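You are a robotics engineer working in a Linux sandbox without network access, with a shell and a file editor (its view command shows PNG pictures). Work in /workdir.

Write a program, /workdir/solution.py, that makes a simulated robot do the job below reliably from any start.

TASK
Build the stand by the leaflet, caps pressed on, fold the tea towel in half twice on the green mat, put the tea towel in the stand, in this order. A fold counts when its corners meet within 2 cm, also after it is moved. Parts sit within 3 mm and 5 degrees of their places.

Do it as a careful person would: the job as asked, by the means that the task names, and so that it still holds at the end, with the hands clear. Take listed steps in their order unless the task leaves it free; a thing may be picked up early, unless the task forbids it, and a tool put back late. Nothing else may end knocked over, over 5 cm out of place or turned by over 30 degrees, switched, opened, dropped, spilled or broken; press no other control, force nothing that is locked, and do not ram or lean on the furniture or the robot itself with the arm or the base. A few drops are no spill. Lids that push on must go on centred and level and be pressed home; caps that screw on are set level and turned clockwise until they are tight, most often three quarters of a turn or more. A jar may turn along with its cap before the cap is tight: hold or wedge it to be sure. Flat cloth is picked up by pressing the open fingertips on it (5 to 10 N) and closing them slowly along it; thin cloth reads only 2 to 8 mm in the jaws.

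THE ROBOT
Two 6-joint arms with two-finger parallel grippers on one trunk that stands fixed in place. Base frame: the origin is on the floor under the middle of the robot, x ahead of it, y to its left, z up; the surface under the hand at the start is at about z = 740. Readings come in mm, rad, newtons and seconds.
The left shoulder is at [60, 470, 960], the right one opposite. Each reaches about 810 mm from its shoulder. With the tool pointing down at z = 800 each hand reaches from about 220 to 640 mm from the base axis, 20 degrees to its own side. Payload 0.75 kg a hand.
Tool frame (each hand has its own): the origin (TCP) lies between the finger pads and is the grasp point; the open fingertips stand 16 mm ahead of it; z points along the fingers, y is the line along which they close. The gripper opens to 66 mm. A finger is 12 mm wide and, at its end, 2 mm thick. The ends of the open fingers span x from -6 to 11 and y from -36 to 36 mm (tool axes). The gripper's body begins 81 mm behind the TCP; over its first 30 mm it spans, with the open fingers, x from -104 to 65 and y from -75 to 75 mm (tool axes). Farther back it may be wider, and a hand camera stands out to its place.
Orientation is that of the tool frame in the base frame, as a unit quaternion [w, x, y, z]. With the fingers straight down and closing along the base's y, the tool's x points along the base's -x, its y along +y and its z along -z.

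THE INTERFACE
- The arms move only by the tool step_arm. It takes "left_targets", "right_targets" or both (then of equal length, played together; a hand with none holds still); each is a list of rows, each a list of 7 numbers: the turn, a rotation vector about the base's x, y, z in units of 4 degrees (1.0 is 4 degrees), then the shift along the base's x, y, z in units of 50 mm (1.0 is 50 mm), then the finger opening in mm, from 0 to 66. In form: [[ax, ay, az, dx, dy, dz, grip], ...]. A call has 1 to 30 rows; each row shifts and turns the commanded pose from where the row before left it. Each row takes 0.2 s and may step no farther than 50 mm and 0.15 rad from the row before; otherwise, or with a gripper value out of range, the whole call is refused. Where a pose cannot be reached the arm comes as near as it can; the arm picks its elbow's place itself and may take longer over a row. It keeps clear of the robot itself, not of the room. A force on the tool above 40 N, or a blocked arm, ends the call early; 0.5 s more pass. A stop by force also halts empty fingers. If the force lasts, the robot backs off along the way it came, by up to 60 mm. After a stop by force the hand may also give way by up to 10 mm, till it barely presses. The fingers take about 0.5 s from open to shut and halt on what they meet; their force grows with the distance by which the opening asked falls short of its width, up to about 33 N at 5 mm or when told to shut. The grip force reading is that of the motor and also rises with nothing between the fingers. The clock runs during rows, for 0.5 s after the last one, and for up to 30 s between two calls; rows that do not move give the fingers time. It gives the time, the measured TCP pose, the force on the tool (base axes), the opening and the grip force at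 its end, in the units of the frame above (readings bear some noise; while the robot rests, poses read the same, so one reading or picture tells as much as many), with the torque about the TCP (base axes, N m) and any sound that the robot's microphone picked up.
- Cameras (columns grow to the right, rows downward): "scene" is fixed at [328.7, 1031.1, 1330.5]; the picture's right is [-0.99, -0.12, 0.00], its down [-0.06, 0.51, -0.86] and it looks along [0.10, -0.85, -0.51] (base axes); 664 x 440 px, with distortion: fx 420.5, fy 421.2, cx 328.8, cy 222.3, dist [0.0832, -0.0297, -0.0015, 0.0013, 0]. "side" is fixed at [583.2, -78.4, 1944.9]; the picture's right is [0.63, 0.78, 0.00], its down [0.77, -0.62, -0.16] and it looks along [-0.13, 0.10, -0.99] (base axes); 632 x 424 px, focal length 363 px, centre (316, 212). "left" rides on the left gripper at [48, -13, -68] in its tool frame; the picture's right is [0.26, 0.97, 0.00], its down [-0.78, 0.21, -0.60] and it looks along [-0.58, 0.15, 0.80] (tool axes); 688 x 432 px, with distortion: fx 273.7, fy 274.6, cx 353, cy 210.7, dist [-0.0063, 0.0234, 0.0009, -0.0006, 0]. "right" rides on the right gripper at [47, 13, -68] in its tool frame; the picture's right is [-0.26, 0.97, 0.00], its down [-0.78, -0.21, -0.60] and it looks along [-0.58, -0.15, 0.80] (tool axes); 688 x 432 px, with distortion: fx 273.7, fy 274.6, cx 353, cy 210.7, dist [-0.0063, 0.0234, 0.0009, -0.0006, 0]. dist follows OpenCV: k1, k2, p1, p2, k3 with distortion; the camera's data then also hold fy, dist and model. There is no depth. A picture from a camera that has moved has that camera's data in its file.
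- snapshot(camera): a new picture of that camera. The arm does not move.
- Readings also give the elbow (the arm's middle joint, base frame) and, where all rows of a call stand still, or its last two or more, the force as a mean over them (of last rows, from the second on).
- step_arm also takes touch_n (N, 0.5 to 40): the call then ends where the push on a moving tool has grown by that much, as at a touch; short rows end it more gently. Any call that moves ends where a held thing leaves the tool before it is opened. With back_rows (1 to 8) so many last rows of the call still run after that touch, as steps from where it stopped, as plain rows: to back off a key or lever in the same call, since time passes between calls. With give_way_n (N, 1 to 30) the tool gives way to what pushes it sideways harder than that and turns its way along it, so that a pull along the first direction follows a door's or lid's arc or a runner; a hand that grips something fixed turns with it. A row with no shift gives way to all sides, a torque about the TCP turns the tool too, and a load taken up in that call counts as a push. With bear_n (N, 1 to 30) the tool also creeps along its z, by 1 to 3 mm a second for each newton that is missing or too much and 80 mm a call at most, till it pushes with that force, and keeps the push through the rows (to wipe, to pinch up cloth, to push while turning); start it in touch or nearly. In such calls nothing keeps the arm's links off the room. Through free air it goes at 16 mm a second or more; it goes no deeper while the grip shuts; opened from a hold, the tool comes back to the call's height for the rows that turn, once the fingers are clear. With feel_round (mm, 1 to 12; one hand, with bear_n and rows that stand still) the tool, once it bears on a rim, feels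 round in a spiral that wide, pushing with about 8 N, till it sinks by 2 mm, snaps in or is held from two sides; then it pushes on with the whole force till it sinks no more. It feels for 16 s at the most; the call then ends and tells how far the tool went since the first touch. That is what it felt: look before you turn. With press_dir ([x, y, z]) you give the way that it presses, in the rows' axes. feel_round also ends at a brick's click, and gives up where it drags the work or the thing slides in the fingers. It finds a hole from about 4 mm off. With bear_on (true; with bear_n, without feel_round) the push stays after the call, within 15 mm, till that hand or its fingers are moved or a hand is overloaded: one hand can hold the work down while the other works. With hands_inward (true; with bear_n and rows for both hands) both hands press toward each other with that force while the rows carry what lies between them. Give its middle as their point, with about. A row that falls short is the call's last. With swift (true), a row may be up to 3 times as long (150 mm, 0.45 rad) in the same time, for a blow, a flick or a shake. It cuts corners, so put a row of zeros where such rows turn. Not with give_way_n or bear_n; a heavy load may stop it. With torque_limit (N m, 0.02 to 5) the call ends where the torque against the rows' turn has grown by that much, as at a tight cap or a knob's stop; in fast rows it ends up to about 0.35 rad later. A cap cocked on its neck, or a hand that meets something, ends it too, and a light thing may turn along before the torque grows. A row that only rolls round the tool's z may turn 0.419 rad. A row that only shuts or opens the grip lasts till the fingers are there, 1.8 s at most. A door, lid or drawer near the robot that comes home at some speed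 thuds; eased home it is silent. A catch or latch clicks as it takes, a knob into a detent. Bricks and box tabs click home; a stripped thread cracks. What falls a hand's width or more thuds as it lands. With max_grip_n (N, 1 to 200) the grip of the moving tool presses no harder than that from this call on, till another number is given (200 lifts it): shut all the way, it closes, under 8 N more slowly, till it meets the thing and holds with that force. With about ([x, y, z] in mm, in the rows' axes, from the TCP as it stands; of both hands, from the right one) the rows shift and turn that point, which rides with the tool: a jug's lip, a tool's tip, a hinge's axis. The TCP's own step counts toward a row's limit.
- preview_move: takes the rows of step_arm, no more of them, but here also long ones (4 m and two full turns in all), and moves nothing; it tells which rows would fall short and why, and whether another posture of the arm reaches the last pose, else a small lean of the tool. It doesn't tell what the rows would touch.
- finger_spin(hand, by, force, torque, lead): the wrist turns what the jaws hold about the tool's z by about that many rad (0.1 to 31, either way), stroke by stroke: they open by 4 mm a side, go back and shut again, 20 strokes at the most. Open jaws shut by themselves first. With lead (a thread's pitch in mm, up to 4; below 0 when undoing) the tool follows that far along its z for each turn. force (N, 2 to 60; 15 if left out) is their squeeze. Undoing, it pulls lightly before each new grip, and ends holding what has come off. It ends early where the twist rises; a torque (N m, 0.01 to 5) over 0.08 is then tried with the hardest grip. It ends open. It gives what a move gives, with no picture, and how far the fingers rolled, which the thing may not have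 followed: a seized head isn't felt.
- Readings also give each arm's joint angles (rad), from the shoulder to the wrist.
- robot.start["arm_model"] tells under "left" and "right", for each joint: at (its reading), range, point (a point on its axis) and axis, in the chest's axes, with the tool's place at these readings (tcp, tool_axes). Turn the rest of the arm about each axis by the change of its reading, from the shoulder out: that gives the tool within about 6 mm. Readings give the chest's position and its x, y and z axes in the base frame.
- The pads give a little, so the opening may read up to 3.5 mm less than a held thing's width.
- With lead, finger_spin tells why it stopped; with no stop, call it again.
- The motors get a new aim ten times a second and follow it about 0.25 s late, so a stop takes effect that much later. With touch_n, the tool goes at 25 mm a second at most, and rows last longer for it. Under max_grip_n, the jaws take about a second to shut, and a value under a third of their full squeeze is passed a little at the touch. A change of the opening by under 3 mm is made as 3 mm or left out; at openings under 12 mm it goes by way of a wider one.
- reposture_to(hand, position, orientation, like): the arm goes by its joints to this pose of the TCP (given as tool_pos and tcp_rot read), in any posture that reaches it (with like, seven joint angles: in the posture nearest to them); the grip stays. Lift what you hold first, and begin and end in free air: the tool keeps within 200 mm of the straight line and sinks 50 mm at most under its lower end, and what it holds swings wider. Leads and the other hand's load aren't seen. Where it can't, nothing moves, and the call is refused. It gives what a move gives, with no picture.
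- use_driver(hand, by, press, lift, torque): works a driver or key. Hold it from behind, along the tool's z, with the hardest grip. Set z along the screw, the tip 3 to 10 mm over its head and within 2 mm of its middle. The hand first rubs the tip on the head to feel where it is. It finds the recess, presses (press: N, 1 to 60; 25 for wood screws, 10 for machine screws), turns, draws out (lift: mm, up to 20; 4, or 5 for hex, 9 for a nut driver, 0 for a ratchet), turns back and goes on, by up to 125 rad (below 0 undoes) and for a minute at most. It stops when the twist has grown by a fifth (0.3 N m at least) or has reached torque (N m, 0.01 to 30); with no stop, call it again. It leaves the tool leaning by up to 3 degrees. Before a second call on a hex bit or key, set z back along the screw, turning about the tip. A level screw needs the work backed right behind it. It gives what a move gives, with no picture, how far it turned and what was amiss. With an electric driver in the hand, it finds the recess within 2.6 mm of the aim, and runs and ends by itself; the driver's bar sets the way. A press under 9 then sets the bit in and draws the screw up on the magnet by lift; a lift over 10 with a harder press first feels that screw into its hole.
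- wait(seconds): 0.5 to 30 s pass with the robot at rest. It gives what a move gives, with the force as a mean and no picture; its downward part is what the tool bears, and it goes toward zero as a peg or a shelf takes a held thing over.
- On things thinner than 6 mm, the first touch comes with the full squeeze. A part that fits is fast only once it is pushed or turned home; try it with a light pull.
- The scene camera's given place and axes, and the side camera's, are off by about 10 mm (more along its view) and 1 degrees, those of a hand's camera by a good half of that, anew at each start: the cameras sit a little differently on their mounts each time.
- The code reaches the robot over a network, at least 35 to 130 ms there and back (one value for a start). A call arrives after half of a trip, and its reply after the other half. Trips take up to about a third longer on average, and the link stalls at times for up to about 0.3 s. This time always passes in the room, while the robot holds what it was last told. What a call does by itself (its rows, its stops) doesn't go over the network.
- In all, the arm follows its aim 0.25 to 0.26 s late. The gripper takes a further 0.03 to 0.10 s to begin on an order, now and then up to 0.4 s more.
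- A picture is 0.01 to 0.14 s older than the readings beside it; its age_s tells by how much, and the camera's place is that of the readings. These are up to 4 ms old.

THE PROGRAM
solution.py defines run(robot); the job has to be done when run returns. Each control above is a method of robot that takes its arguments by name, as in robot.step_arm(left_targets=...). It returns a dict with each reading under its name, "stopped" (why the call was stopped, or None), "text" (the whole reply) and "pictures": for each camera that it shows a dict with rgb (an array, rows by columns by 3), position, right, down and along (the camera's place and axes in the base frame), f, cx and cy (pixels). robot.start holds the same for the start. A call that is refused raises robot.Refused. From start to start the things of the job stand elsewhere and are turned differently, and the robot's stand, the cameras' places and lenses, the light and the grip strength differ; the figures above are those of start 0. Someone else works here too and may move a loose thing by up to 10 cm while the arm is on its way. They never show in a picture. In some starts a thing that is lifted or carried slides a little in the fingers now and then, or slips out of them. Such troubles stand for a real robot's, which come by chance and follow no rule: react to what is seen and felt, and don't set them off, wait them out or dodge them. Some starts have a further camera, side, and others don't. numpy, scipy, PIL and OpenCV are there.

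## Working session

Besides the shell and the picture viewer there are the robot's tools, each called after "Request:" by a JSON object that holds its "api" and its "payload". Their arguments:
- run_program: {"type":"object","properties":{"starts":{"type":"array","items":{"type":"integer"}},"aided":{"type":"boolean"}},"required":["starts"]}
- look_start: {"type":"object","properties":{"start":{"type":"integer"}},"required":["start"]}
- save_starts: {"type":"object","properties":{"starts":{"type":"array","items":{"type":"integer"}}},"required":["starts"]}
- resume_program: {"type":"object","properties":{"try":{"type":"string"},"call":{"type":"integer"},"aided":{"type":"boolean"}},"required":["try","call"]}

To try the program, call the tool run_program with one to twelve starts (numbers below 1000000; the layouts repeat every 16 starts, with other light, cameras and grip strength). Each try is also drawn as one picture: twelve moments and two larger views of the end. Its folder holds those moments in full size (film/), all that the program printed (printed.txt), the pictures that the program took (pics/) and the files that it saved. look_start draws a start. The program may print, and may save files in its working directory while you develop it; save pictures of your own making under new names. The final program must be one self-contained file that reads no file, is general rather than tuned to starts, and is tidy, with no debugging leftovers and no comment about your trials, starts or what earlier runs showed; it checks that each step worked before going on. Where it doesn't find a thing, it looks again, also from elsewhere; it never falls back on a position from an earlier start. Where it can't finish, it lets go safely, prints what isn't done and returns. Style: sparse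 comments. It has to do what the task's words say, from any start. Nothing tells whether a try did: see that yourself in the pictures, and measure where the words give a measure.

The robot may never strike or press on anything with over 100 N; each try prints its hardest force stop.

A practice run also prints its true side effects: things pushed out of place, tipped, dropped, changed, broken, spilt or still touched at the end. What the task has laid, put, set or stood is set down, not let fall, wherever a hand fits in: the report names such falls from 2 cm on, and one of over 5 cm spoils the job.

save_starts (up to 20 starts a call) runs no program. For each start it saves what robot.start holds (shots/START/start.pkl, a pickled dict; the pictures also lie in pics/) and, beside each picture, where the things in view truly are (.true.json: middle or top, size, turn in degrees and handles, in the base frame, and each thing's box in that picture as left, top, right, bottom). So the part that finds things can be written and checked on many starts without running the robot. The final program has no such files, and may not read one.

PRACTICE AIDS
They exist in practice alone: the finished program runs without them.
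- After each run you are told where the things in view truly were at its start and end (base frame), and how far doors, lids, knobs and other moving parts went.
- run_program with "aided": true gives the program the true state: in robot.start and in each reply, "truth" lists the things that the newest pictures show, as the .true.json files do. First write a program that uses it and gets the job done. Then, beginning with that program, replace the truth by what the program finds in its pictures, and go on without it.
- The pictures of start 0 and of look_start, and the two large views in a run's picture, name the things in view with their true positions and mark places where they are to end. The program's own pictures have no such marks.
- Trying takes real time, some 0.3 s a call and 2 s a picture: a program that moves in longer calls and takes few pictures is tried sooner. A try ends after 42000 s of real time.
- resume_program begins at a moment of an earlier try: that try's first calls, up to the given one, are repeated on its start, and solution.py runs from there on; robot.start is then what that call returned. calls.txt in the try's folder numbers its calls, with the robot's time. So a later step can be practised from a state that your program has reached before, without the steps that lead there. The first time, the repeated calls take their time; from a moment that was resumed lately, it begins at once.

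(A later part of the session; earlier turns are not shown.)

View /workdir/view/a.png

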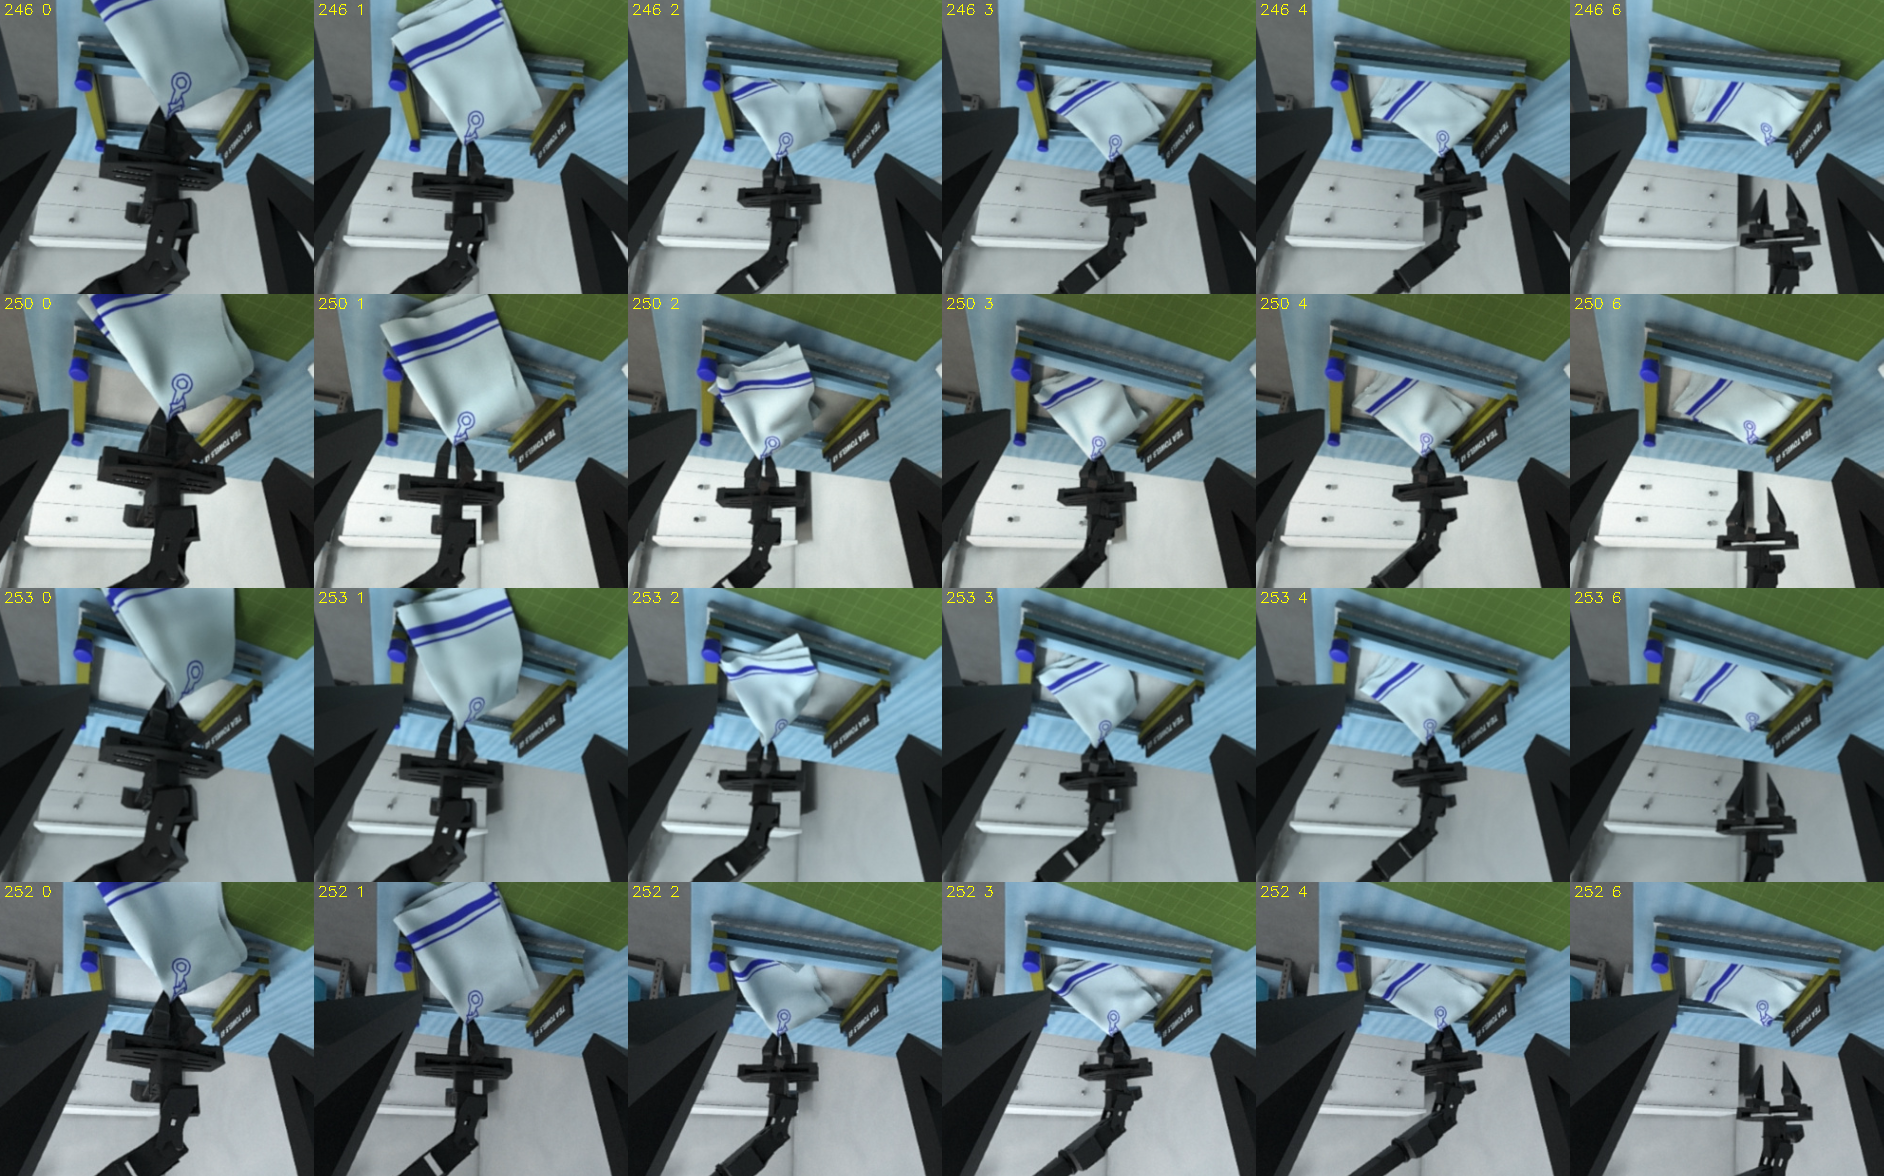

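```bash
cd /workdir/dev && cat > t123.py <<'E'
# s of L2,L3,L4 rel. L1 through fold 2
import re,sys,glob,numpy as np
rows=[]
for r in sys.argv[1:]:
  for d in sorted(glob.glob(f'/workdir/runs/{r}*')):
    L=open(d+'/log.txt').read().split('\n'); f=lambda v:''.join(f'{x:4.0f}' for x in v); N=lambda s:[float(x) for x in re.findall(r'-?\d+\.\d*',s)]
    pk=lambda tag:[np.array(eval(l.split()[3]),float)[[0,3,2,1]] for l in L if re.match(rf'PEEK \d+ {tag} ',l)]
    if not pk('done'): continue
    er=N([l for l in L if l.startswith('END right')][-1]); el=N([l for l in L if l.startswith('END left')][-1])
    u=np.subtract(el[3:5],el[0:2]); u/=np.linalg.norm(u); v=np.subtract(er[0:2],er[3:5]); v/=np.linalg.norm(v)
    S=lambda c:((c-c[0])[1:,:2]@u)
    e0,e1=pk('end')[0],pk('end')[-1]
    print(d[14:17],d[-3:],'W',f([er[6],el[6]]),'err',f([(np.array(er[:2])-e0[2,:2])@v,(np.array(el[3:5])-e1[0,:2])@u]),'| low',f(S(pk('low')[-1])),'| left',f(S(pk('left')[-1])[1:]),'| comb',*[f(S(c)[1:]) for c in pk('combed')[:2]],'| done',f(S(pk('done')[-1])),'| L1',f([(pk('low')[-1][0]-e1[0])[:2]@u,(pk('done')[-1][0]-pk('low')[-1][0])[:2]@u]))
E
python3 t123.py 139 142 143
```

```text
139 222 W  135 138 err    1   2 | low    4  -8 -18 | left    5 -13 | comb    5  -9    5  -4 | done    3   6  -0 | L1    0  -1
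139 223 W  139 139 err    1   1 | low    2  -7 -22 | left    6  -9 | comb    6  -4    6  -4 | done   -0   5  -2 | L1    0   0
139 224 W  142 139 err    2  12 | low    9  -1 -18 | left   14 -14 | comb   14   3   13   2 | done   11  17   8 | L1    0   1
139 225 W  132 141 err   -6   1 | low    3  -2 -18 | left    7  -4 | comb    8  -1    9   0 | done    2  10   5 | L1    0  -3
139 226 W  131 143 err   -2  10 | low    6   2 -10 | left   12   2 | comb   11   6   10   6 | done    6  10   6 | L1    0   1
139 227 W  139 140 err   -3  -1 | low    0 -20 -27 | left   -4 -18 | comb    3 -14    3 -10 | done    0   4  -5 | L1    7   1
139 228 W  137 139 err    1   5 | low    1  -9 -21 | left    4  -4 | comb    6  -9    6  -3 | done    1   5  -3 | L1    3   2
139 229 W  138 140 err    0   6 | low    7  -4 -17 | left   18  -0 | comb   18   7   18   8 | done    8  18  10 | L1    0  -1
139 231 W  139 155 err   -3  -4 | low  -36 -33 -37 | left   -4 -21 | comb  -11 -23  -11 -12 | done  -36 -11 -11 | L1    2  -1
139 232 W  133 142 err    8  17 | low    7  -7 -19 | left    5  -7 | comb   10   4   10   6 | done    7  10   8 | L1    8  -1
139 233 W  136 138 err   -8  -3 | low    0 -11 -19 | left   10  -8 | comb    8 -10    8  -7 | done   -1   7  -2 | L1    0   0
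142 234 W  132 141 err    3   5 | low    2 -20 -45 | left    7  -9 | comb    7  -5    7  -3 | done    0   6   0 | L1    1  -2
142 235 W  143 140 err   -2  -1 | low    3  -8 -25 | left    2 -25 | comb    3 -12    3 -11 | done    2   3  -7 | L1    0  -1
142 236 W  137 140 err   -6  -1 | low    2  -5 -20 | left    5 -13 | comb    4  -5    5  -4 | done    1   5  -2 | L1    0  -1
142 237 W  136 141 err    7   8 | low    2 -13 -22 | left    2 -10 | comb    2 -14    2  -5 | done    1   3  -3 | L1    3  -0
142 238 W  140 141 err    3   1 | low    2 -13 -25 | left   -1 -15 | comb    3 -19    3 -11 | done   -0   2 -12 | L1    8  -3
142 240 W  136 139 err   -0   2 | low    1 -18 -29 | left    0 -14 | comb    1 -19    1 -20 | done    2   4 -17 | L1   -2  -1
142 243 W  138 140 err   -2  -1 | low    2  -2 -19 | left    9 -14 | comb    4 -13    4 -13 | done    2   4 -12 | L1    0  -1
142 244 W  132 140 err    0   4 | low    4  -9 -22 | left    2 -11 | comb   10  -9   10   1 | done    3   9   1 | L1    4   4
142 245 W  140 141 err   -1  10 | low   12   8 -12 | left   20  -3 | comb   20   4   20   5 | done   15  23  10 | L1    0   2
143 246 W  138 139 err   -1   4 | low    2 -13 -16 | left    1  -4 | comb    4   2    4   4 | done    1   4   5 | L1    7  -1
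143 247 W  137 140 err   -5  -1 | low    3 -10 -27 | left   -0 -10 | comb   -0  -7    1  -7 | done    1  -1  -8 | L1    1   2
143 248 W  137 139 err    9  14 | low    4  -5 -17 | left    8  -4 | comb    8   1    9   3 | done    3   8   3 | L1    1  -1
143 249 W  132 137 err   -7  -2 | low    2  -5 -20 | left    7  -7 | comb    6  -2    6   2 | done    1   7   3 | L1    0   0
143 250 W  138 140 err    3  10 | low    7   1 -16 | left   13  -6 | comb   12  -5   12  -5 | done    7  12  -4 | L1    0  -4
143 251 W  140 138 err   -3  -2 | low   -1  -8 -22 | left    4 -15 | comb    2 -14    2 -13 | done   -2   2 -10 | L1    0  -0
143 252 W  138 137 err   -4   2 | low    4  -2 -14 | left    9  -1 | comb    9   1    9   3 | done    2   8   3 | L1    0   1
143 253 W  139 137 err    8   8 | low    2 -10 -16 | left    9   3 | comb   11   7   11   7 | done    2  12   8 | L1    0   0
143 254 W  135 135 err    1   1 | low    2  -6 -13 | left    3 -10 | comb    3  -3    3  -2 | done   -1   2  -2 | L1    1   0
143 255 W  137 137 err    1  -1 | low   -1  -8 -18 | left    6  -7 | comb   12  -7   12  -2 | done   -2  12   3 | L1    0   0
143 256 W  135 139 err    1   5 | low    1 -36 -34 | left    7  -5 | comb   14 -10   15  -4 | done    1  16  -1 | L1    0  -1
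143 257 W  134 138 err   -6   1 | low    1  -6 -16 | left   11  -1 | comb   11   4   11   4 | done   -1  12   6 | L1    1  -2
```

```bash
cd /workdir/dev && for d in ../runs/14[23]_*; do echo -n "$(echo $d | cut -c18-) "; grep -E "^INSIDE" $d/log.txt | head -n -1 | sed 's/.*\] \([-0-9.]*\) \([-0-9.]*\) \([0-9.]*\) \[/\2 [/' | tr -d '.' | sed 's/  */ /g' | uniq | awk '{printf "%s | ", $0}' | cut -c1-150; grep -E "^OPEN right" $d/log.txt | grep -o "ledge [0-9.]*" | tr '\n' ' '; echo; done | grep -v '^$'
```

```text
234 6877 [ -50 99 137 26 -101 -32 86 -104] | 9077 [-86 63 114 66 -84 -77 116 -74] | 
235 697 [ -51 106 136 37 -100 -25 88 -94] | 877 [-82 68 118 60 -88 -72 112 -80] | 
236 7928 [ -70 72 127 35 -96 -65 101 -103] | 8928 [-81 68 119 65 -83 -72 117 -75] | 
237 7749 [-62 81 134 37 -92 -56 103 -99] | 9149 [-84 64 116 69 -80 -76 120 -71] | 
238 8026 [-64 75 133 41 -88 -63 109 -97] | 8026 [-71 73 126 40 -95 -65 103 -98] | 9826 [-98 62 100 91 -78 -77 120 -48] | 9826 [-98 65 100 94 -78 -74 120 -
239 
240 7919 [ -68 75 128 37 -95 -63 102 -101] | 8919 [-83 67 117 65 -85 -73 115 -75] | 
241 
242 
243 8954 [-86 96 114 94 -87 -44 113 -46] | 8954 [-80 93 120 91 -81 -47 119 -49] | 8354 [ -81 54 118 32 -97 -85 102 -107] | 8954 [-86 93 114 91 -87 -47 113
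244 8262 [-71 72 127 46 -89 -67 109 -93] | 8862 [-83 65 117 60 -86 -75 114 -80] | 8662 [-80 68 120 56 -88 -72 111 -84] | 
245 784 [-65 79 131 39 -93 -58 103 -99] | 884 [-79 69 120 63 -83 -71 117 -77] | 924 [-84 62 116 70 -78 -78 121 -70] | 
246 7843 [ -62 77 134 37 -90 -60 106 -100] | 8843 [-83 69 116 64 -87 -71 113 -76] | 
ledge 11.5 ledge 12.75 
247 7836 [ -67 73 129 33 -95 -64 101 -104] | 9036 [-85 67 115 68 -84 -73 116 -72] | 
ledge 10.5 ledge 9.0 
248 7996 [ -63 71 134 37 -87 -66 110 -101] | 8796 [-83 68 117 61 -88 -72 112 -79] | 
ledge 5.0 ledge 2.0 
249 7666 [-67 88 128 42 -99 -48 96 -95] | 9066 [-84 62 116 64 -82 -78 118 -76] | 9066 [-81 61 119 63 -79 -79 121 -77] | 
ledge 5.75 ledge 3.5 
250 8035 [-69 79 128 46 -93 -59 105 -92] | 9034 [-83 63 117 64 -82 -77 118 -76] | 8634 [-80 73 119 60 -89 -67 110 -80] | 
ledge 1.0 ledge 0.75 
251 7189 [ -58 80 132 18 -101 -53 89 -115] | 8989 [-85 68 115 67 -85 -72 115 -73] | 
ledge 5.5 ledge 2.0 
252 7575 [ -59 73 135 24 -93 -62 101 -111] | 8975 [-88 68 112 67 -89 -72 111 -73] | 
ledge 10.5 ledge 9.0 
253 7461 [ -63 91 130 38 -100 -44 93 -97] | 9261 [-85 59 115 68 -79 -81 121 -72] | 9061 [-83 66 117 68 -81 -74 119 -72] | 
ledge 1.0 ledge 1.0 
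254 8012 [ -68 70 129 36 -92 -68 105 -102] | 8612 [-80 74 119 60 -90 -66 110 -80] | 8812 [-83 70 117 64 -88 -70 112 -76] | 
ledge 17.75 ledge 13.5 
255 8302 [-81 73 118 49 -98 -66 101 -90] | 8702 [-82 72 118 61 -89 -68 111 -79] | 
ledge 15.0 ledge 13.0 
256 794 [-72 77 125 40 -98 -61 99 -98] | 894 [-80 64 120 62 -82 -76 118 -78] | 
ledge 1.5 
257 786 [-63 79 133 39 -91 -58 105 -98] | 906 [-86 66 114 68 -84 -74 116 -72] | 906 [-83 66 117 68 -81 -74 119 -72] | 
ledge 4.0 ledge 9.0 
```

```bash
cd /workdir/dev && awk '/TROUBLE 356/{p=1} p' ../runs/143_start256/log.txt | grep -E "^(TROUBLE|SLATS|BAR|TAKE|HELD|BUILT)|SOUND" | cut -c1-170 | head -24; python3 t97.py 143_start256 356 490 left | cut -c1-30 | tr '\n' ' '
```

```text
TROUBLE 356 a move was stopped: stopped in row 5 (right hand): the held thing left the tool; the commanded pose is now the measured one | add fetch_and_mount mount check_
BUILT 3 0.0 0.32 call 367 False
SLATS l(417,435,746)0.96 l(459,437,746)0.96 s(324,10,739)0.92 s(631,518,745)0.90 s(586,484,746)0.89 [631.52 307.32 757.   517.06 292.25 757.  ]
BAR short slat [325.42  10.82 740.01] -89.78 0.97 1
TAKE right short slat 16.9 [-2.32 -1.58 19.96] [-0.  0.]
HELD [-2.32  0.01 19.91] -0.1 [ 0.29 -0.  ] 0.78329843
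BUILT 4 1.0 0.82 call 426 True
BAR long slat [417.31 435.4  747.68] 92.98 0.98 2
TAKE left long slat 16.9 [ 0.73  2.02 19.35] [-0.  0.]
TROUBLE 436 a move was stopped: stopped in row 16 (left hand): the held thing left the tool; the commanded pose is now the measured one | add fetch_and_mount pass_slat ha
BUILT 4 0.96 0.41 call 446 False
SLATS l(459,438,746)0.95 s(586,484,746)0.89 s(631,518,745)0.89 [631.63 307.22 757.   517.56 292.03 757.  ]
BAR tipped long slat [327.17  42.52 766.81] 86.02 1.5 1
BAR tipped long slat [330.53  47.4  770.09] 84.39 1.04 1
TAKE left tipped long slat 0.0 [-1.12  1.14 19.39] [-0.  0.]
TROUBLE 485 the left hand missed a tipped long slat | add fetch_and_mount pass_slat hand_over take
BUILT 4 0.96 0.44 call 493 False
SLATS l(460,437,745)0.94 s(586,485,745)0.90 s(632,518,745)0.88 [632.18 307.38 757.   517.2  292.44 757.  ]
BAR tipped long slat [325.51  42.53 767.12] 86.4 1.59 1
BAR tipped long slat [326.35  47.14 770.31] 85.86 1.16 1
TAKE left tipped long slat 0.0 [-0.31  1.94 19.48] [-0.  0.]
TROUBLE 535 the left hand missed a tipped long slat | add fetch_and_mount pass_slat hand_over take
BUILT 4 0.96 0.44 call 543 False
SLATS l(460,437,745)0.93 s(586,484,746)0.90 s(631,518,745)0.88 [631.74 307.22 757.   517.07 292.29 757.  ]
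369 survey [('stand', [496.0,  371 survey [('stand', [496.0,  373 survey [('stand', [496.0,  375 survey [('stand', [496.0,  377 survey [('stand', [496.0,  379 survey [('stand', [496.0,  381 survey [('stand', [496.0,  383 survey [('stand', [496.0,  428 bar [('stand', [496.0, -34 448 survey [('stand', [496.0,  450 survey [('stand', [496.0,  452 survey [('stand', [496.0,  454 survey [('stand', [496.0,  456 survey [('stand', [496.0,  458 survey [('stand', [496.0,  460 survey [('stand', [496.0,  463 survey [('stand', [496.0,  477 bar [('stand', [496.0, -34 479 bar [('stand', [496.0, -34 
```

```bash
cd /workdir/dev && cat > /tmp/a.py <<'E'
import sys; sys.path.insert(0,'/workdir/dev')
from lib import *
S=[shot_of(e) for e in raw_records('143_start256') if e[0]=='shot' and e[1] in (460,463,477,479)]
for s in S: print(s.n,[(t['centre'],t['yaw'],t.get('tilt')) for t in s.truth if t['name']=='long slat' and abs(t['centre'][1])<100])
grid([s.rgb for s in S],cols=2,labels=[s.n for s in S])
E
python3 /tmp/a.py; grep -n "def tipped_guesses" -A62 ../src/e_find.py; sed -n 10,26p ../src/e_find.py
```

```text
460 [([333.0, 30.0, 749.0], -90.0, 90)]
463 [([333.0, 30.0, 749.0], -90.0, 90)]
477 [([333.0, 30.0, 749.0], -90.0, 90)]
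479 [([333.0, 30.0, 749.0], -90.0, 90)]
127:def tipped_guesses(shot, bar):
128-    """Where a tipped slat might be, going by straight lines with a strip of its colour and size beside them: (bar, pose, merit)."""
129-    eye, along = shot.camera[:3, 3], np.arange(-bar.length, bar.length, 2.0)
130-    lines = [cv2.createLineSegmentDetector().detect(shot.rgb[..., channel] * shot.clear)[0] for channel in (0, 2)]
131-    window = np.pad(np.pad(np.full(int(bar.span / 2), 2 / bar.span), 10), 10, constant_values=-0.04)
132-    for first, second in shot.on_plane(np.concatenate(lines), TRAY + 14).reshape(-1, 2, 3):
133-        if norm(second - first) < 70 or norm((first - eye)[:2]) > 400:
134-            continue
135-        line = frame((first + second) / 2, rz(bearing(second - first)))
136-        line = line @ frame([0, np.sign(apply(inverse(line), eye)[1]) * SLAT_HEIGHT / 2, 0])
137-        _, aside, above = apply(inverse(line), eye)
138-        across = np.sign(aside) * np.array([-8.5, 0, 8.5, 8.5 + bar.height * abs(aside) / above])
139-        lanes = apply(line, np.stack(np.broadcast_arrays(along, across[:, None], 0), -1))
140-        shades, colours = lookup(shot.smooth, shot.project(lanes)), shot.colour_at(lanes[1])
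141-        steps = norm(shades - shades[1], axis=2) / (norm(shades + shades[1], axis=2) + 1)
142-        merits = np.tanh(np.minimum(steps[0], steps[2:].max(0)) / 0.07) * (colours == bar.colour)
143-        merits = np.convolve(np.where(colours == UNSEEN, 0.5, merits), window, 'same')
144-        if merits.max() > 0.5:
145-            yield bar, line @ frame([along[merits.argmax()], 0, -bar.height]), 0.7 * merits.max()
146-
147-
148-def find_tipped(shot, bar, guess):
149-    """The tipped slat near guess, going by the holes that it shows to a slanted view, and its merit."""
150-    eye, holes, depths = shot.camera[:3, 3], [], []
151-    x, y = np.meshgrid(np.arange(-50, 50, 0.5), np.arange(-20, 20, 0.5))
152-    for end in (-1, 1):
153-        spots = apply(guess, np.stack([x + end * bar.span / 2, y, 0 * x + bar.height / 2], -1))
154-        green = cv2.GaussianBlur(lookup(shot.smooth[..., 1], shot.project(spots)), (0, 0), 3)
155-        solid = green * (shot.colour_at(spots) == bar.colour)
156-        depth = 1 - (green + 1) / (np.minimum(np.roll(solid, 15, 1), np.roll(solid, -15, 1)) + 1)
157-        holes.append(spots.reshape(-1, 3)[depth.argmax()])
158-        depths.append(depth.max())
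159-    first, second = eye + (holes - eye) * bar.span / norm(holes[1] - holes[0])
160-    pose = frame((first + second) / 2, rz(bearing(second - first)))
161-    pose = pose @ frame([0, -4 * np.sign(apply(inverse(pose), eye)[1]), -bar.height / 2])
162-    say('   tipped', pose[:3, 3], np.array(depths))  #dev
163-    return pose, 3 * min(depths) * (-8 < pose[2, 3] - TABLE < 50)
164-
165-
166-def distinct(found):
167-    slats = []
168-    for bar, pose, merit in sorted(found, key=lambda slat: -slat[2]):
169-        if not any(lies_along(bar, pose, other, 14 if merit > 0.7 else 24) for _, other, _ in slats):
170-            slats.append((bar, pose, merit))
171-    return slats
172-
173-
174-def lies_along(bar, pose, other, within):
175-    ends = apply(inverse(other) @ pose, bar.holes)
176-    return abs(ends[:, 1].mean()) < within and abs(ends[:, 0].mean()) < bar.span / 2 and np.ptp(ends[:, 1]) < 50
177-
178-
179-def find_board(shot, bar, near):
180-    """The price board, standing or fallen, within reach of a pose, and its merit. Standing, its lettering faces its own y."""
181-    grey = shot.smooth.max(2)
182-    dark = (grey < 0.42 * np.percentile(grey[shot.clear > 0], 90)) & (shot.colours == DARK)
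183-    merits = (2.0 * cv2.morphologyEx(dark.astype(np.uint8), cv2.MORPH_CLOSE, np.ones((9, 9))) - 1) * shot.clear
184-    chart, half = Chart(near[:2, 3] - 250, near[:2, 3] + 250, 2.0), (80, 27) if bar is FALLEN else (108, 14)
185-    level = raised(best_rectangle(chart, lookup(merits, chart.pixels(shot, near[2, 3] + 15)), *half, 14, 1.0)[0], near[2, 3])
186-    guesses = ([pose @ frame([0, -21, 0]) for pose in (level, level @ HALF_TURN)] if bar is FALLEN
187-               else [level @ frame([0, across, 0]) for across in range(-15, 16, 3)])
188-    guesses = [search(bar.shape, guess, [shot], np.array([6, 1.5, 0, 0, 0, 1.5]), 1500) for guess in guesses]
189-    options = [fit(bar.shape, guess, [shot], np.array([2, 2, 2, 0.1, 0.3, 1])) for guess in guesses]
BAND = 35.5
HALF_TURN = frame(axes=rz(np.pi))


class Bar:
    """A kind of slat, or the same on its edge. Its frame lies in the middle of its underside, with x along it."""

    def __init__(self, name, colour, length, sign=(), tipped=False):
        self.name, self.colour, self.length, self.tipped = name, colour, length, tipped
        width, self.height = (SLAT_HEIGHT, SLAT_WIDTH) if tipped else (SLAT_WIDTH, SLAT_HEIGHT)
        self.span = length - 2 * HOLE_INSET
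        self.block = np.array([[-length / 2, -width / 2, 0], [length / 2, width / 2, self.height]])
        self.holes = np.array([[side * self.span / 2, 0, self.height] for side in (-1, 1)])
        self.shape = Shape([self.block, *sign], rings=[] if tipped else [(*hole, HOLE) for hole in self.holes])


LONG, SHORT = Bar('long slat', WOOD, 280.0), Bar('short slat', TEAL, 220.0)
```

View /workdir/view/a.png

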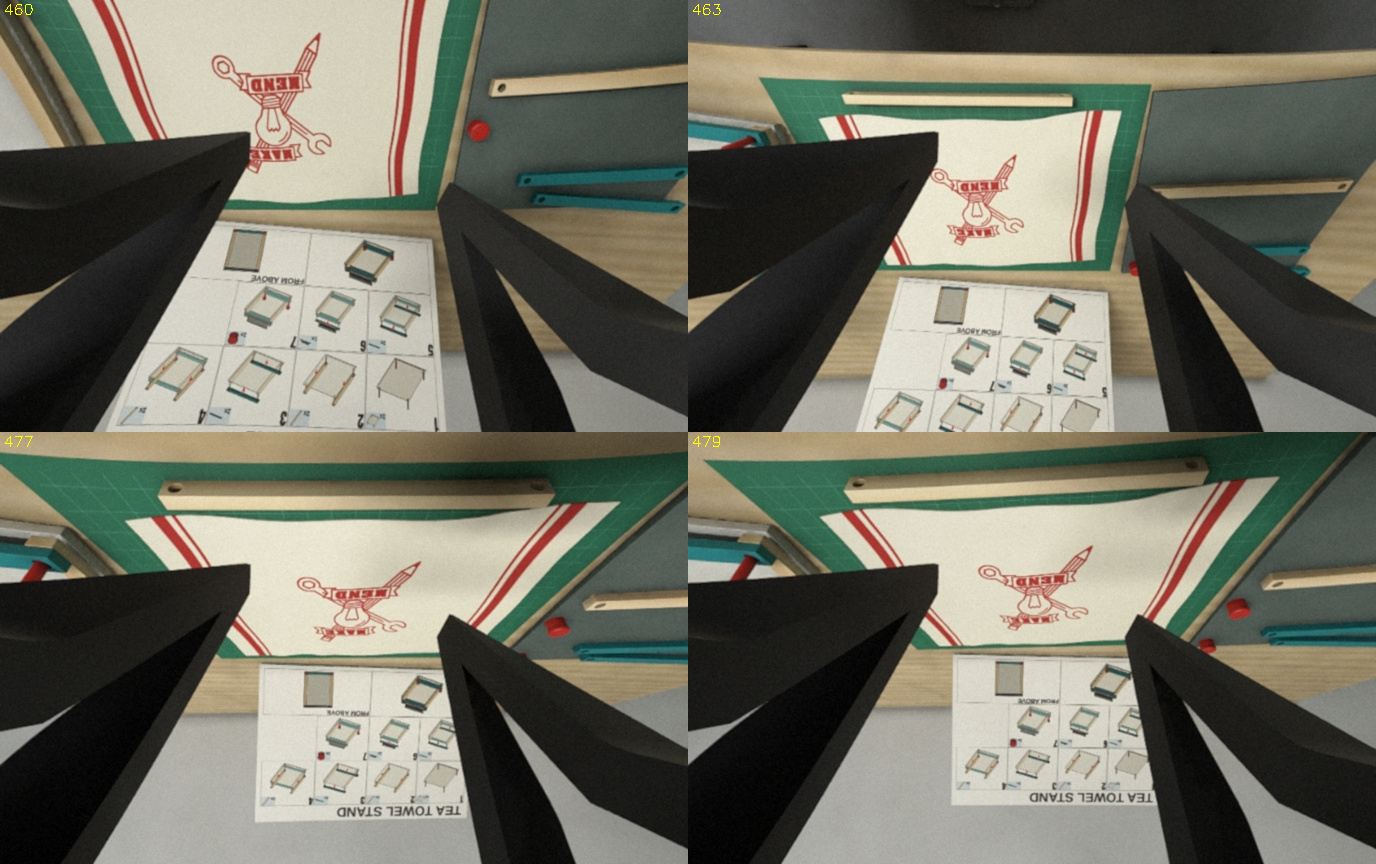

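```bash
cd /workdir/dev && grep "   tipped" ../runs/143_start256/log.txt | head -4; cat > /tmp/a.py <<'E'
import sys; sys.path.insert(0,'/workdir/dev')
from lib import *
S=[shot_of(e) for e in raw_records('143_start256') if e[0]=='shot' and e[1] in (477,479)]
bar=TIPPED[LONG]; guess=frame([327.17,42.52,766.81],rz(rad(86))); ims=[]
for shot in S:
    x, y = np.meshgrid(np.arange(-50, 50, 0.5), np.arange(-20, 20, 0.5))
    for end in (-1, 1):
        spots = apply(guess, np.stack([x + end * bar.span / 2, y, 0 * x + bar.height / 2], -1))
        green = cv2.GaussianBlur(lookup(shot.smooth[..., 1], shot.project(spots)), (0, 0), 3)
        solid = green * (shot.colour_at(spots) == bar.colour)
        depth = 1 - (green + 1) / (np.minimum(np.roll(solid, 15, 1), np.roll(solid, -15, 1)) + 1)
        ims+= [lookup(shot.rgb,shot.project(spots)), np.dstack([(solid>0)*255]*3).astype(np.uint8), np.dstack([np.clip(depth*400,0,255)]*3).astype(np.uint8)]
grid(ims,cols=3,scale=1.5)
E
python3 /tmp/a.py
```

```text
   tipped [327.17  42.52 766.81] [0.5  0.72]
   tipped [330.53  47.4  770.09] [0.35 0.72]
   tipped [325.51  42.53 767.12] [0.53 0.72]
   tipped [326.35  47.14 770.31] [0.39 0.71]
```

View /workdir/view/a.png

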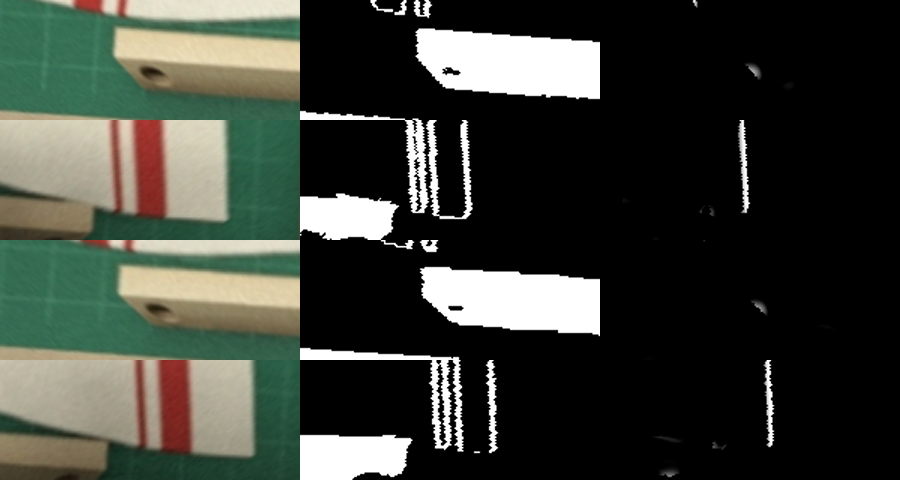

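```bash
cd /workdir && python3 - <<'E'
exec(open('dev/ed.py').read())
sub('src/e_find.py',("solid = green * (shot.colour_at(spots) == bar.colour)","solid = green * cv2.morphologyEx(np.uint8(shot.colour_at(spots) == bar.colour), cv2.MORPH_OPEN, np.ones((9, 9)))"))
E
python3 dev/build.py dev/devtools.py dev/e64.py; cd dev; cat > t124.py <<'E'
from lib import *
import re
rng=np.random.default_rng(0)
for d in sorted(glob.glob('/workdir/runs/13[6-9]*')+glob.glob('/workdir/runs/14*')):
    try: L=open(d+'/log.txt').read().split('\n')
    except: continue
    ns={int(L[i-1].split()[1]):L[i+1] for i,l in enumerate(L) if l.startswith('   tipped')}
    if not ns: continue
    out=[]
    for e in raw_records(d):
        if e[0]=='shot' and e[1] in list(ns)[:4] and e[8]:
            s=shot_of(e); bar=LONG if 'long' in ns[e[1]] else SHORT
            T=[t for t in s.truth if t['name']==bar.name and 70<t.get('tilt',0)<110]
            if not T: continue
            t=T[0]; true=frame(np.array(t['centre'])-9*UP,rz(rad(t['yaw'])))
            p,m=find_tipped(s,TIPPED[bar],true@frame(rng.normal(size=3)*[10,3,3]))
            out.append('%s %.1f'%((inverse(true)@p)[:3,3].round(),m))
    print(d[14:],*out)
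E
python3 t124.py; awk '/TROUBLE 210/{p=1} p' ../runs/143_start257/log.txt | grep -E "^(TROUBLE|SLATS|BAR|TAKE|HELD|BUILT)|SOUND|STOP" | cut -c1-260 | head -14; grep -B8 -A3 "passed its limit" ../runs/143_start251/log.txt | cut -c1-140
```

```text
   tipped [326.65 286.1  754.29] [-54.25   0.01]
   tipped [331.13 287.92 751.95] [0.01 0.03]
   tipped [362.1  254.09 696.21] [0. 0.]
   tipped [352.41 289.84 652.9 ] [0. 0.]
136_start181 [ -0. -10.   5.] -162.7 [-2. -6.  3.] 0.0 [ 32.  25. -53.] 0.0 [ -4.  15. -96.] 0.0
   tipped [327.23 288.78 749.97] [0.35 0.55]
137_start181 [ -3. -10.   1.] 1.1
138_start215
138_start216
138_start217
   tipped [326.06 -33.84 742.34] [0.29 0.47]
139_start229 [-3. -4.  2.] 0.9
139_start232
   tipped [333.99  27.58 744.28] [0.12 0.51]
   tipped [334.25  28.2  744.3 ] [0.12 0.46]
   tipped [333.38  26.95 743.55] [0.19 0.55]
   tipped [333.79  28.15 744.7 ] [0.12 0.48]
143_start256 [2. 1. 4.] 0.3 [2. 1. 4.] 0.4 [3. 0. 4.] 0.6 [2. 1. 5.] 0.4
   tipped [250.85 -19.84 743.92] [0.43 0.49]
   tipped [228.52  -3.49 768.07] [0.08 0.48]
143_start257 [ 2. -4.  4.] 1.3 [-16. -26.  28.] 0.2
TROUBLE 210 a move was stopped: stopped in row 6 (right hand): the held thing left the tool; the commanded pose is now the measured one | add fetch_and_mount mount check_stand look travel move move_together
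BUILT 0 0.0 0.15 call 221 False
SLATS l(380,312,746)0.98 l(337,312,747)0.96 l(423,312,747)0.96 s(465,352,745)0.95 s(551,211,746)0.92 s(747,314,736)0.92 s(641,428,736)0.91 [ 467.11  201.03  757.    594.24  237.45  757.    869.52 -202.61  757.    890.73 -231.12  757.  ]
BAR tipped long slat [250.42 -20.43 743.55] -87.78 1.44 1
   STOP out of reach ['right hand out of reach, approached as far as the arm can: row 12 (row 12: the arm would meet the other arm; short by 4.0 mm and 0.017 rad)']
TROUBLE 253 it found no way there; nothing moved | add fetch_and_mount pass_slat hand_over take grasp travel move move_together follow send resync aim_at call _answer
BUILT 0 0.0 0.37 call 260 False
   STOP out of reach ['right hand out of reach, approached as far as the arm can: row 11 (row 11: the arm is stretched; short by 17.0 mm and 0.07 rad)']
TROUBLE 280 a move was stopped: out of reach | add fetch_and_mount pass_slat survey_parts survey look travel move move_together
BUILT 0 0.0 0.15 call 287 False
SLATS l(422,312,747)0.97 l(380,312,746)0.97 l(337,312,747)0.97 s(465,352,746)0.95 s(551,211,746)0.93 s(747,314,736)0.92 s(641,428,736)0.91 [ 466.45  201.51  757.    594.58  237.11  757.    867.2  -204.15  757.    893.33 -231.43  757.  ]
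BAR tipped long slat [250.7  -19.79 744.28] 91.83 1.24 1
TAKE left tipped long slat 9.6 [-0.53  2.19 19.73] [-0.  0.]
BAR long slat [396.07 -24.76 741.33] 89.24 0.93 1
SEAT [0.55 0.64] [-2.3 -0.5  8.5] [-0.14  0.97  0.6 ]
   shot 193 right stand t 331.6 [ 321.67 -246.04  946.77]
   shot 195 right stand t 335.6 [ 535.01 -404.44  944.38]
STAND [ 440.33 -313.02  751.7 ] -1.89 0.7620004 moved [-0.49 -0.76  0.17] [-0.03  0.    0.2 ]
BUILT 1 1.0 0.76 call 195 True
CHECKPOINT part 1 of the stand 195 t 335.6
   shot 198 left bar t 338.4 [365.04 439.9  879.36]
BAR long slat [345.93 436.82 749.09] 100.27 0.99 2
   STOP stopped in row 3 (left hand): the force on the tool passed its limit at 40 N (the readings are from after the stop); the commanded p
TAKE left long slat 0.0 [ 1.5  -6.6  26.92] [-0.  0.]
TROUBLE 207 the left hand missed a long slat | add fetch_and_mount pass_slat hand_over take
PEEK 208 trouble [[294,236,741],[336,-154,741],[605,-133,741],[567,262,741]] gaps [273,26,0] [269,21,0]
```

```bash
cd /workdir && python3 - <<'E'
exec(open('dev/ed.py').read())
sub('src/e_find.py',("        solid = green * cv2.morphologyEx(np.uint8(shot.colour_at(spots) == bar.colour), cv2.MORPH_OPEN, np.ones((9, 9)))\n",
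"""        coloured = np.uint8(shot.colour_at(spots) == bar.colour)
        solid = green * coloured * cv2.dilate(cv2.erode(coloured, np.ones((9, 9))), np.ones((29, 29)))
"""))
f='src/g_build.py'
sub(f,('''"""The pose of a slat of that kind that lies on its edge, if too few lie flat and there is one."""''','''"""The nearer arm and the pose of a slat of that kind that lies on its edge, if too few lie flat and there is one."""'''),
("                    return self.measure(arm, TIPPED[bar], guess)","                    return arm, TIPPED[bar], self.measure(arm, TIPPED[bar], guess)"),
("""            pose = self.tipped_slat(bar, shots) if self.troubled else None
            if pose is not None:
                return self.hand_over(TIPPED[bar], pose)
""","""            tipped = self.troubled and self.tipped_slat(bar, shots)
            if tipped:
                return self.hand_over(*tipped)
"""),
("""        return self.hand_over(bar, pose)

    def hand_over(self, bar, pose):
        arm = self.nearer_arm(pose[:3, 3])
""","""        return self.hand_over(arm, bar, pose)

    def hand_over(self, arm, bar, pose):
"""))
sub(f,('''"""The nearer arm and the pose of a slat of that kind that lies on its edge, if too few lie flat and there is one."""''','''"""A slat of that kind that lies on its edge, as (arm, bar, pose), if too few lie flat and there is one."""'''))
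sub('src/b_arm.py',("""        self.note(self.robot.reposture_to(hand=arm.name, position=aim[:3, 3].tolist(), orientation=[w, x, y, z]))
        arm.aim, arm.steps = q, 0
""","""        with contextlib.suppress(self.robot.Refused):
            self.note(self.robot.reposture_to(hand=arm.name, position=aim[:3, 3].tolist(), orientation=[w, x, y, z]))
            arm.aim, arm.steps = q, 0
"""),
("""            with contextlib.suppress(self.robot.Refused):
                self.aim_at(arm, arm.aim)
""","""            self.aim_at(arm, arm.aim)
"""),
("""            slip = re.search(r'row (\\d+).*left the tool', stopped or '')
""","""            slip = re.search(r'row (\\d+).*left the tool', stopped or '')
            for arm in aims if stopped else ():
                arm.aim, arm.steps = arm.read, np.inf
"""))
f='src/h_towel.py'
sub(f,("stops=((-20, 110, 82, 0), (-32, 25, 80, 0.2), (-22, -52, 72, 0.55), (25, -78, 58, 0.85), (62, -79, 44, 1), (84, -72, 34, 1))","stops=((-10, 110, 82, 0), (-17, 25, 80, 0.2), (-6, -52, 72, 0.55), (30, -76, 58, 0.85), (62, -76, 44, 1), (82, -70, 34, 1))"),
("release=(1, 3, 0)","release=(3, 3, 0)"),
("apply(self.stand, [-5, DOWEL_Y, 0])","apply(self.stand, [3, DOWEL_Y, 0])"),
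("""        for allowed in () if stowed else (8.5, 10):
            if ledge > allowed:
""","""        for allowed in (10.4, 14) if stowed else (8.5, 10):
            if ledge > allowed and not (stowed and apply(inverse(self.stand), corner[:3, 3])[1] > 76):
"""))
E
python3 dev/build.py dev/devtools.py dev/e64.py; cd dev; python3 t124.py | grep -v "^   "; python3 - <<'E'
import re,glob,numpy as np
for d in sorted(glob.glob('/workdir/runs/14[23]*')):
    L=open(d+'/log.txt').read().split('\n'); N=lambda s:[float(x) for x in re.findall(r'-?\d+\.\d*',s)]
    O=[N(l) for l in L if l.startswith('OPEN right')]
    if not O: continue
    s=N([l for l in L if l.startswith('STAND')][-1]); a=np.radians(s[3]); R=np.array([[np.cos(a),np.sin(a)],[-np.sin(a),np.cos(a)]])
    print(d[-3:],(R@(np.array(O[0][:2])-s[:2])).round(),end='; ')
E
```

```text
136_start181 [ -0. -10.   5.] -162.7 [-2. -6.  3.] 0.0 [ 32.  25. -53.] 0.0 [ -4.  15. -96.] 0.0
137_start181 [ -3. -10.   1.] 1.1
138_start215
138_start216
138_start217
139_start229 [-4. -5.  3.] 1.2
139_start232
143_start256 [4. 1. 3.] 0.7 [4. 1. 1.] 0.9 [4. 1. 2.] 0.6 [3. 1. 3.] 0.8
143_start257 [ 2. -4.  4.] 1.5 [ 2. -4.  4.] 1.4
234 [-87.  62.]; 235 [-86.  63.]; 236 [-88.  66.]; 237 [-88.  68.]; 238 [-100.   82.]; 240 [-83.  68.]; 243 [-104.   93.]; 244 [-82.  64.]; 245 [-91.  61.]; 246 [-86.  79.]; 247 [-92.  66.]; 248 [-92.  67.]; 249 [-88.  58.]; 250 [-80.  67.]; 251 [-91.  66.]; 252 [-90.  70.]; 253 [-87.  59.]; 254 [-84.  78.]; 255 [-85.  64.]; 256 [-78.  67.]; 257 [-85.  67.]; 
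```

```bash
cd /workdir && python3 - <<'E'
exec(open('dev/ed.py').read())
sub('src/h_towel.py',("frame([14, -2, 1], rz(rad(90)))","frame([14, -8, 1], rz(rad(90)))"))
E
cd dev; python3 t112.py -1 142_start24 143 >/dev/null; cat t112.py | head -20
```

```text
# stowed towel in the stand frame: which(0 first,-1 last) RUNS
from lib import *
import re
ims=[];lab=[]; w=int(sys.argv[1])
for d in sorted(sum([glob.glob(f'/workdir/runs/{r}*') for r in sys.argv[2:]],[])):
    if 'INSIDE' not in open(d+'/log.txt').read(): continue
    stand=None; S=[]
    for e in raw_records(d):
        if e[0]=='shot' and e[2]=='stowed': S.append(e)
        if e[0]=='stand': stand=e[2]
    T=raised(stand,6); S=S[:2] if w==0 else S[-2:]
    x,y=np.meshgrid(np.arange(150,-150,-1.25),np.arange(125,-125,-1.25),indexing='ij'); im=None
    for e in S:
        s=shot_of(e); k=lookup(s.rgb*s.clear[...,None],s.project(apply(T,np.stack([x,y,0*x],-1))),cv2.INTER_LINEAR)
        im=k if im is None else np.where(cv2.erode(im.max(2),np.ones((5,5)))[...,None]>0,im,k)
    ims.append(im.copy()); lab.append(d[14:17]+'_'+d.split('start')[1])
grid(ims,cols=7,labels=lab)
```

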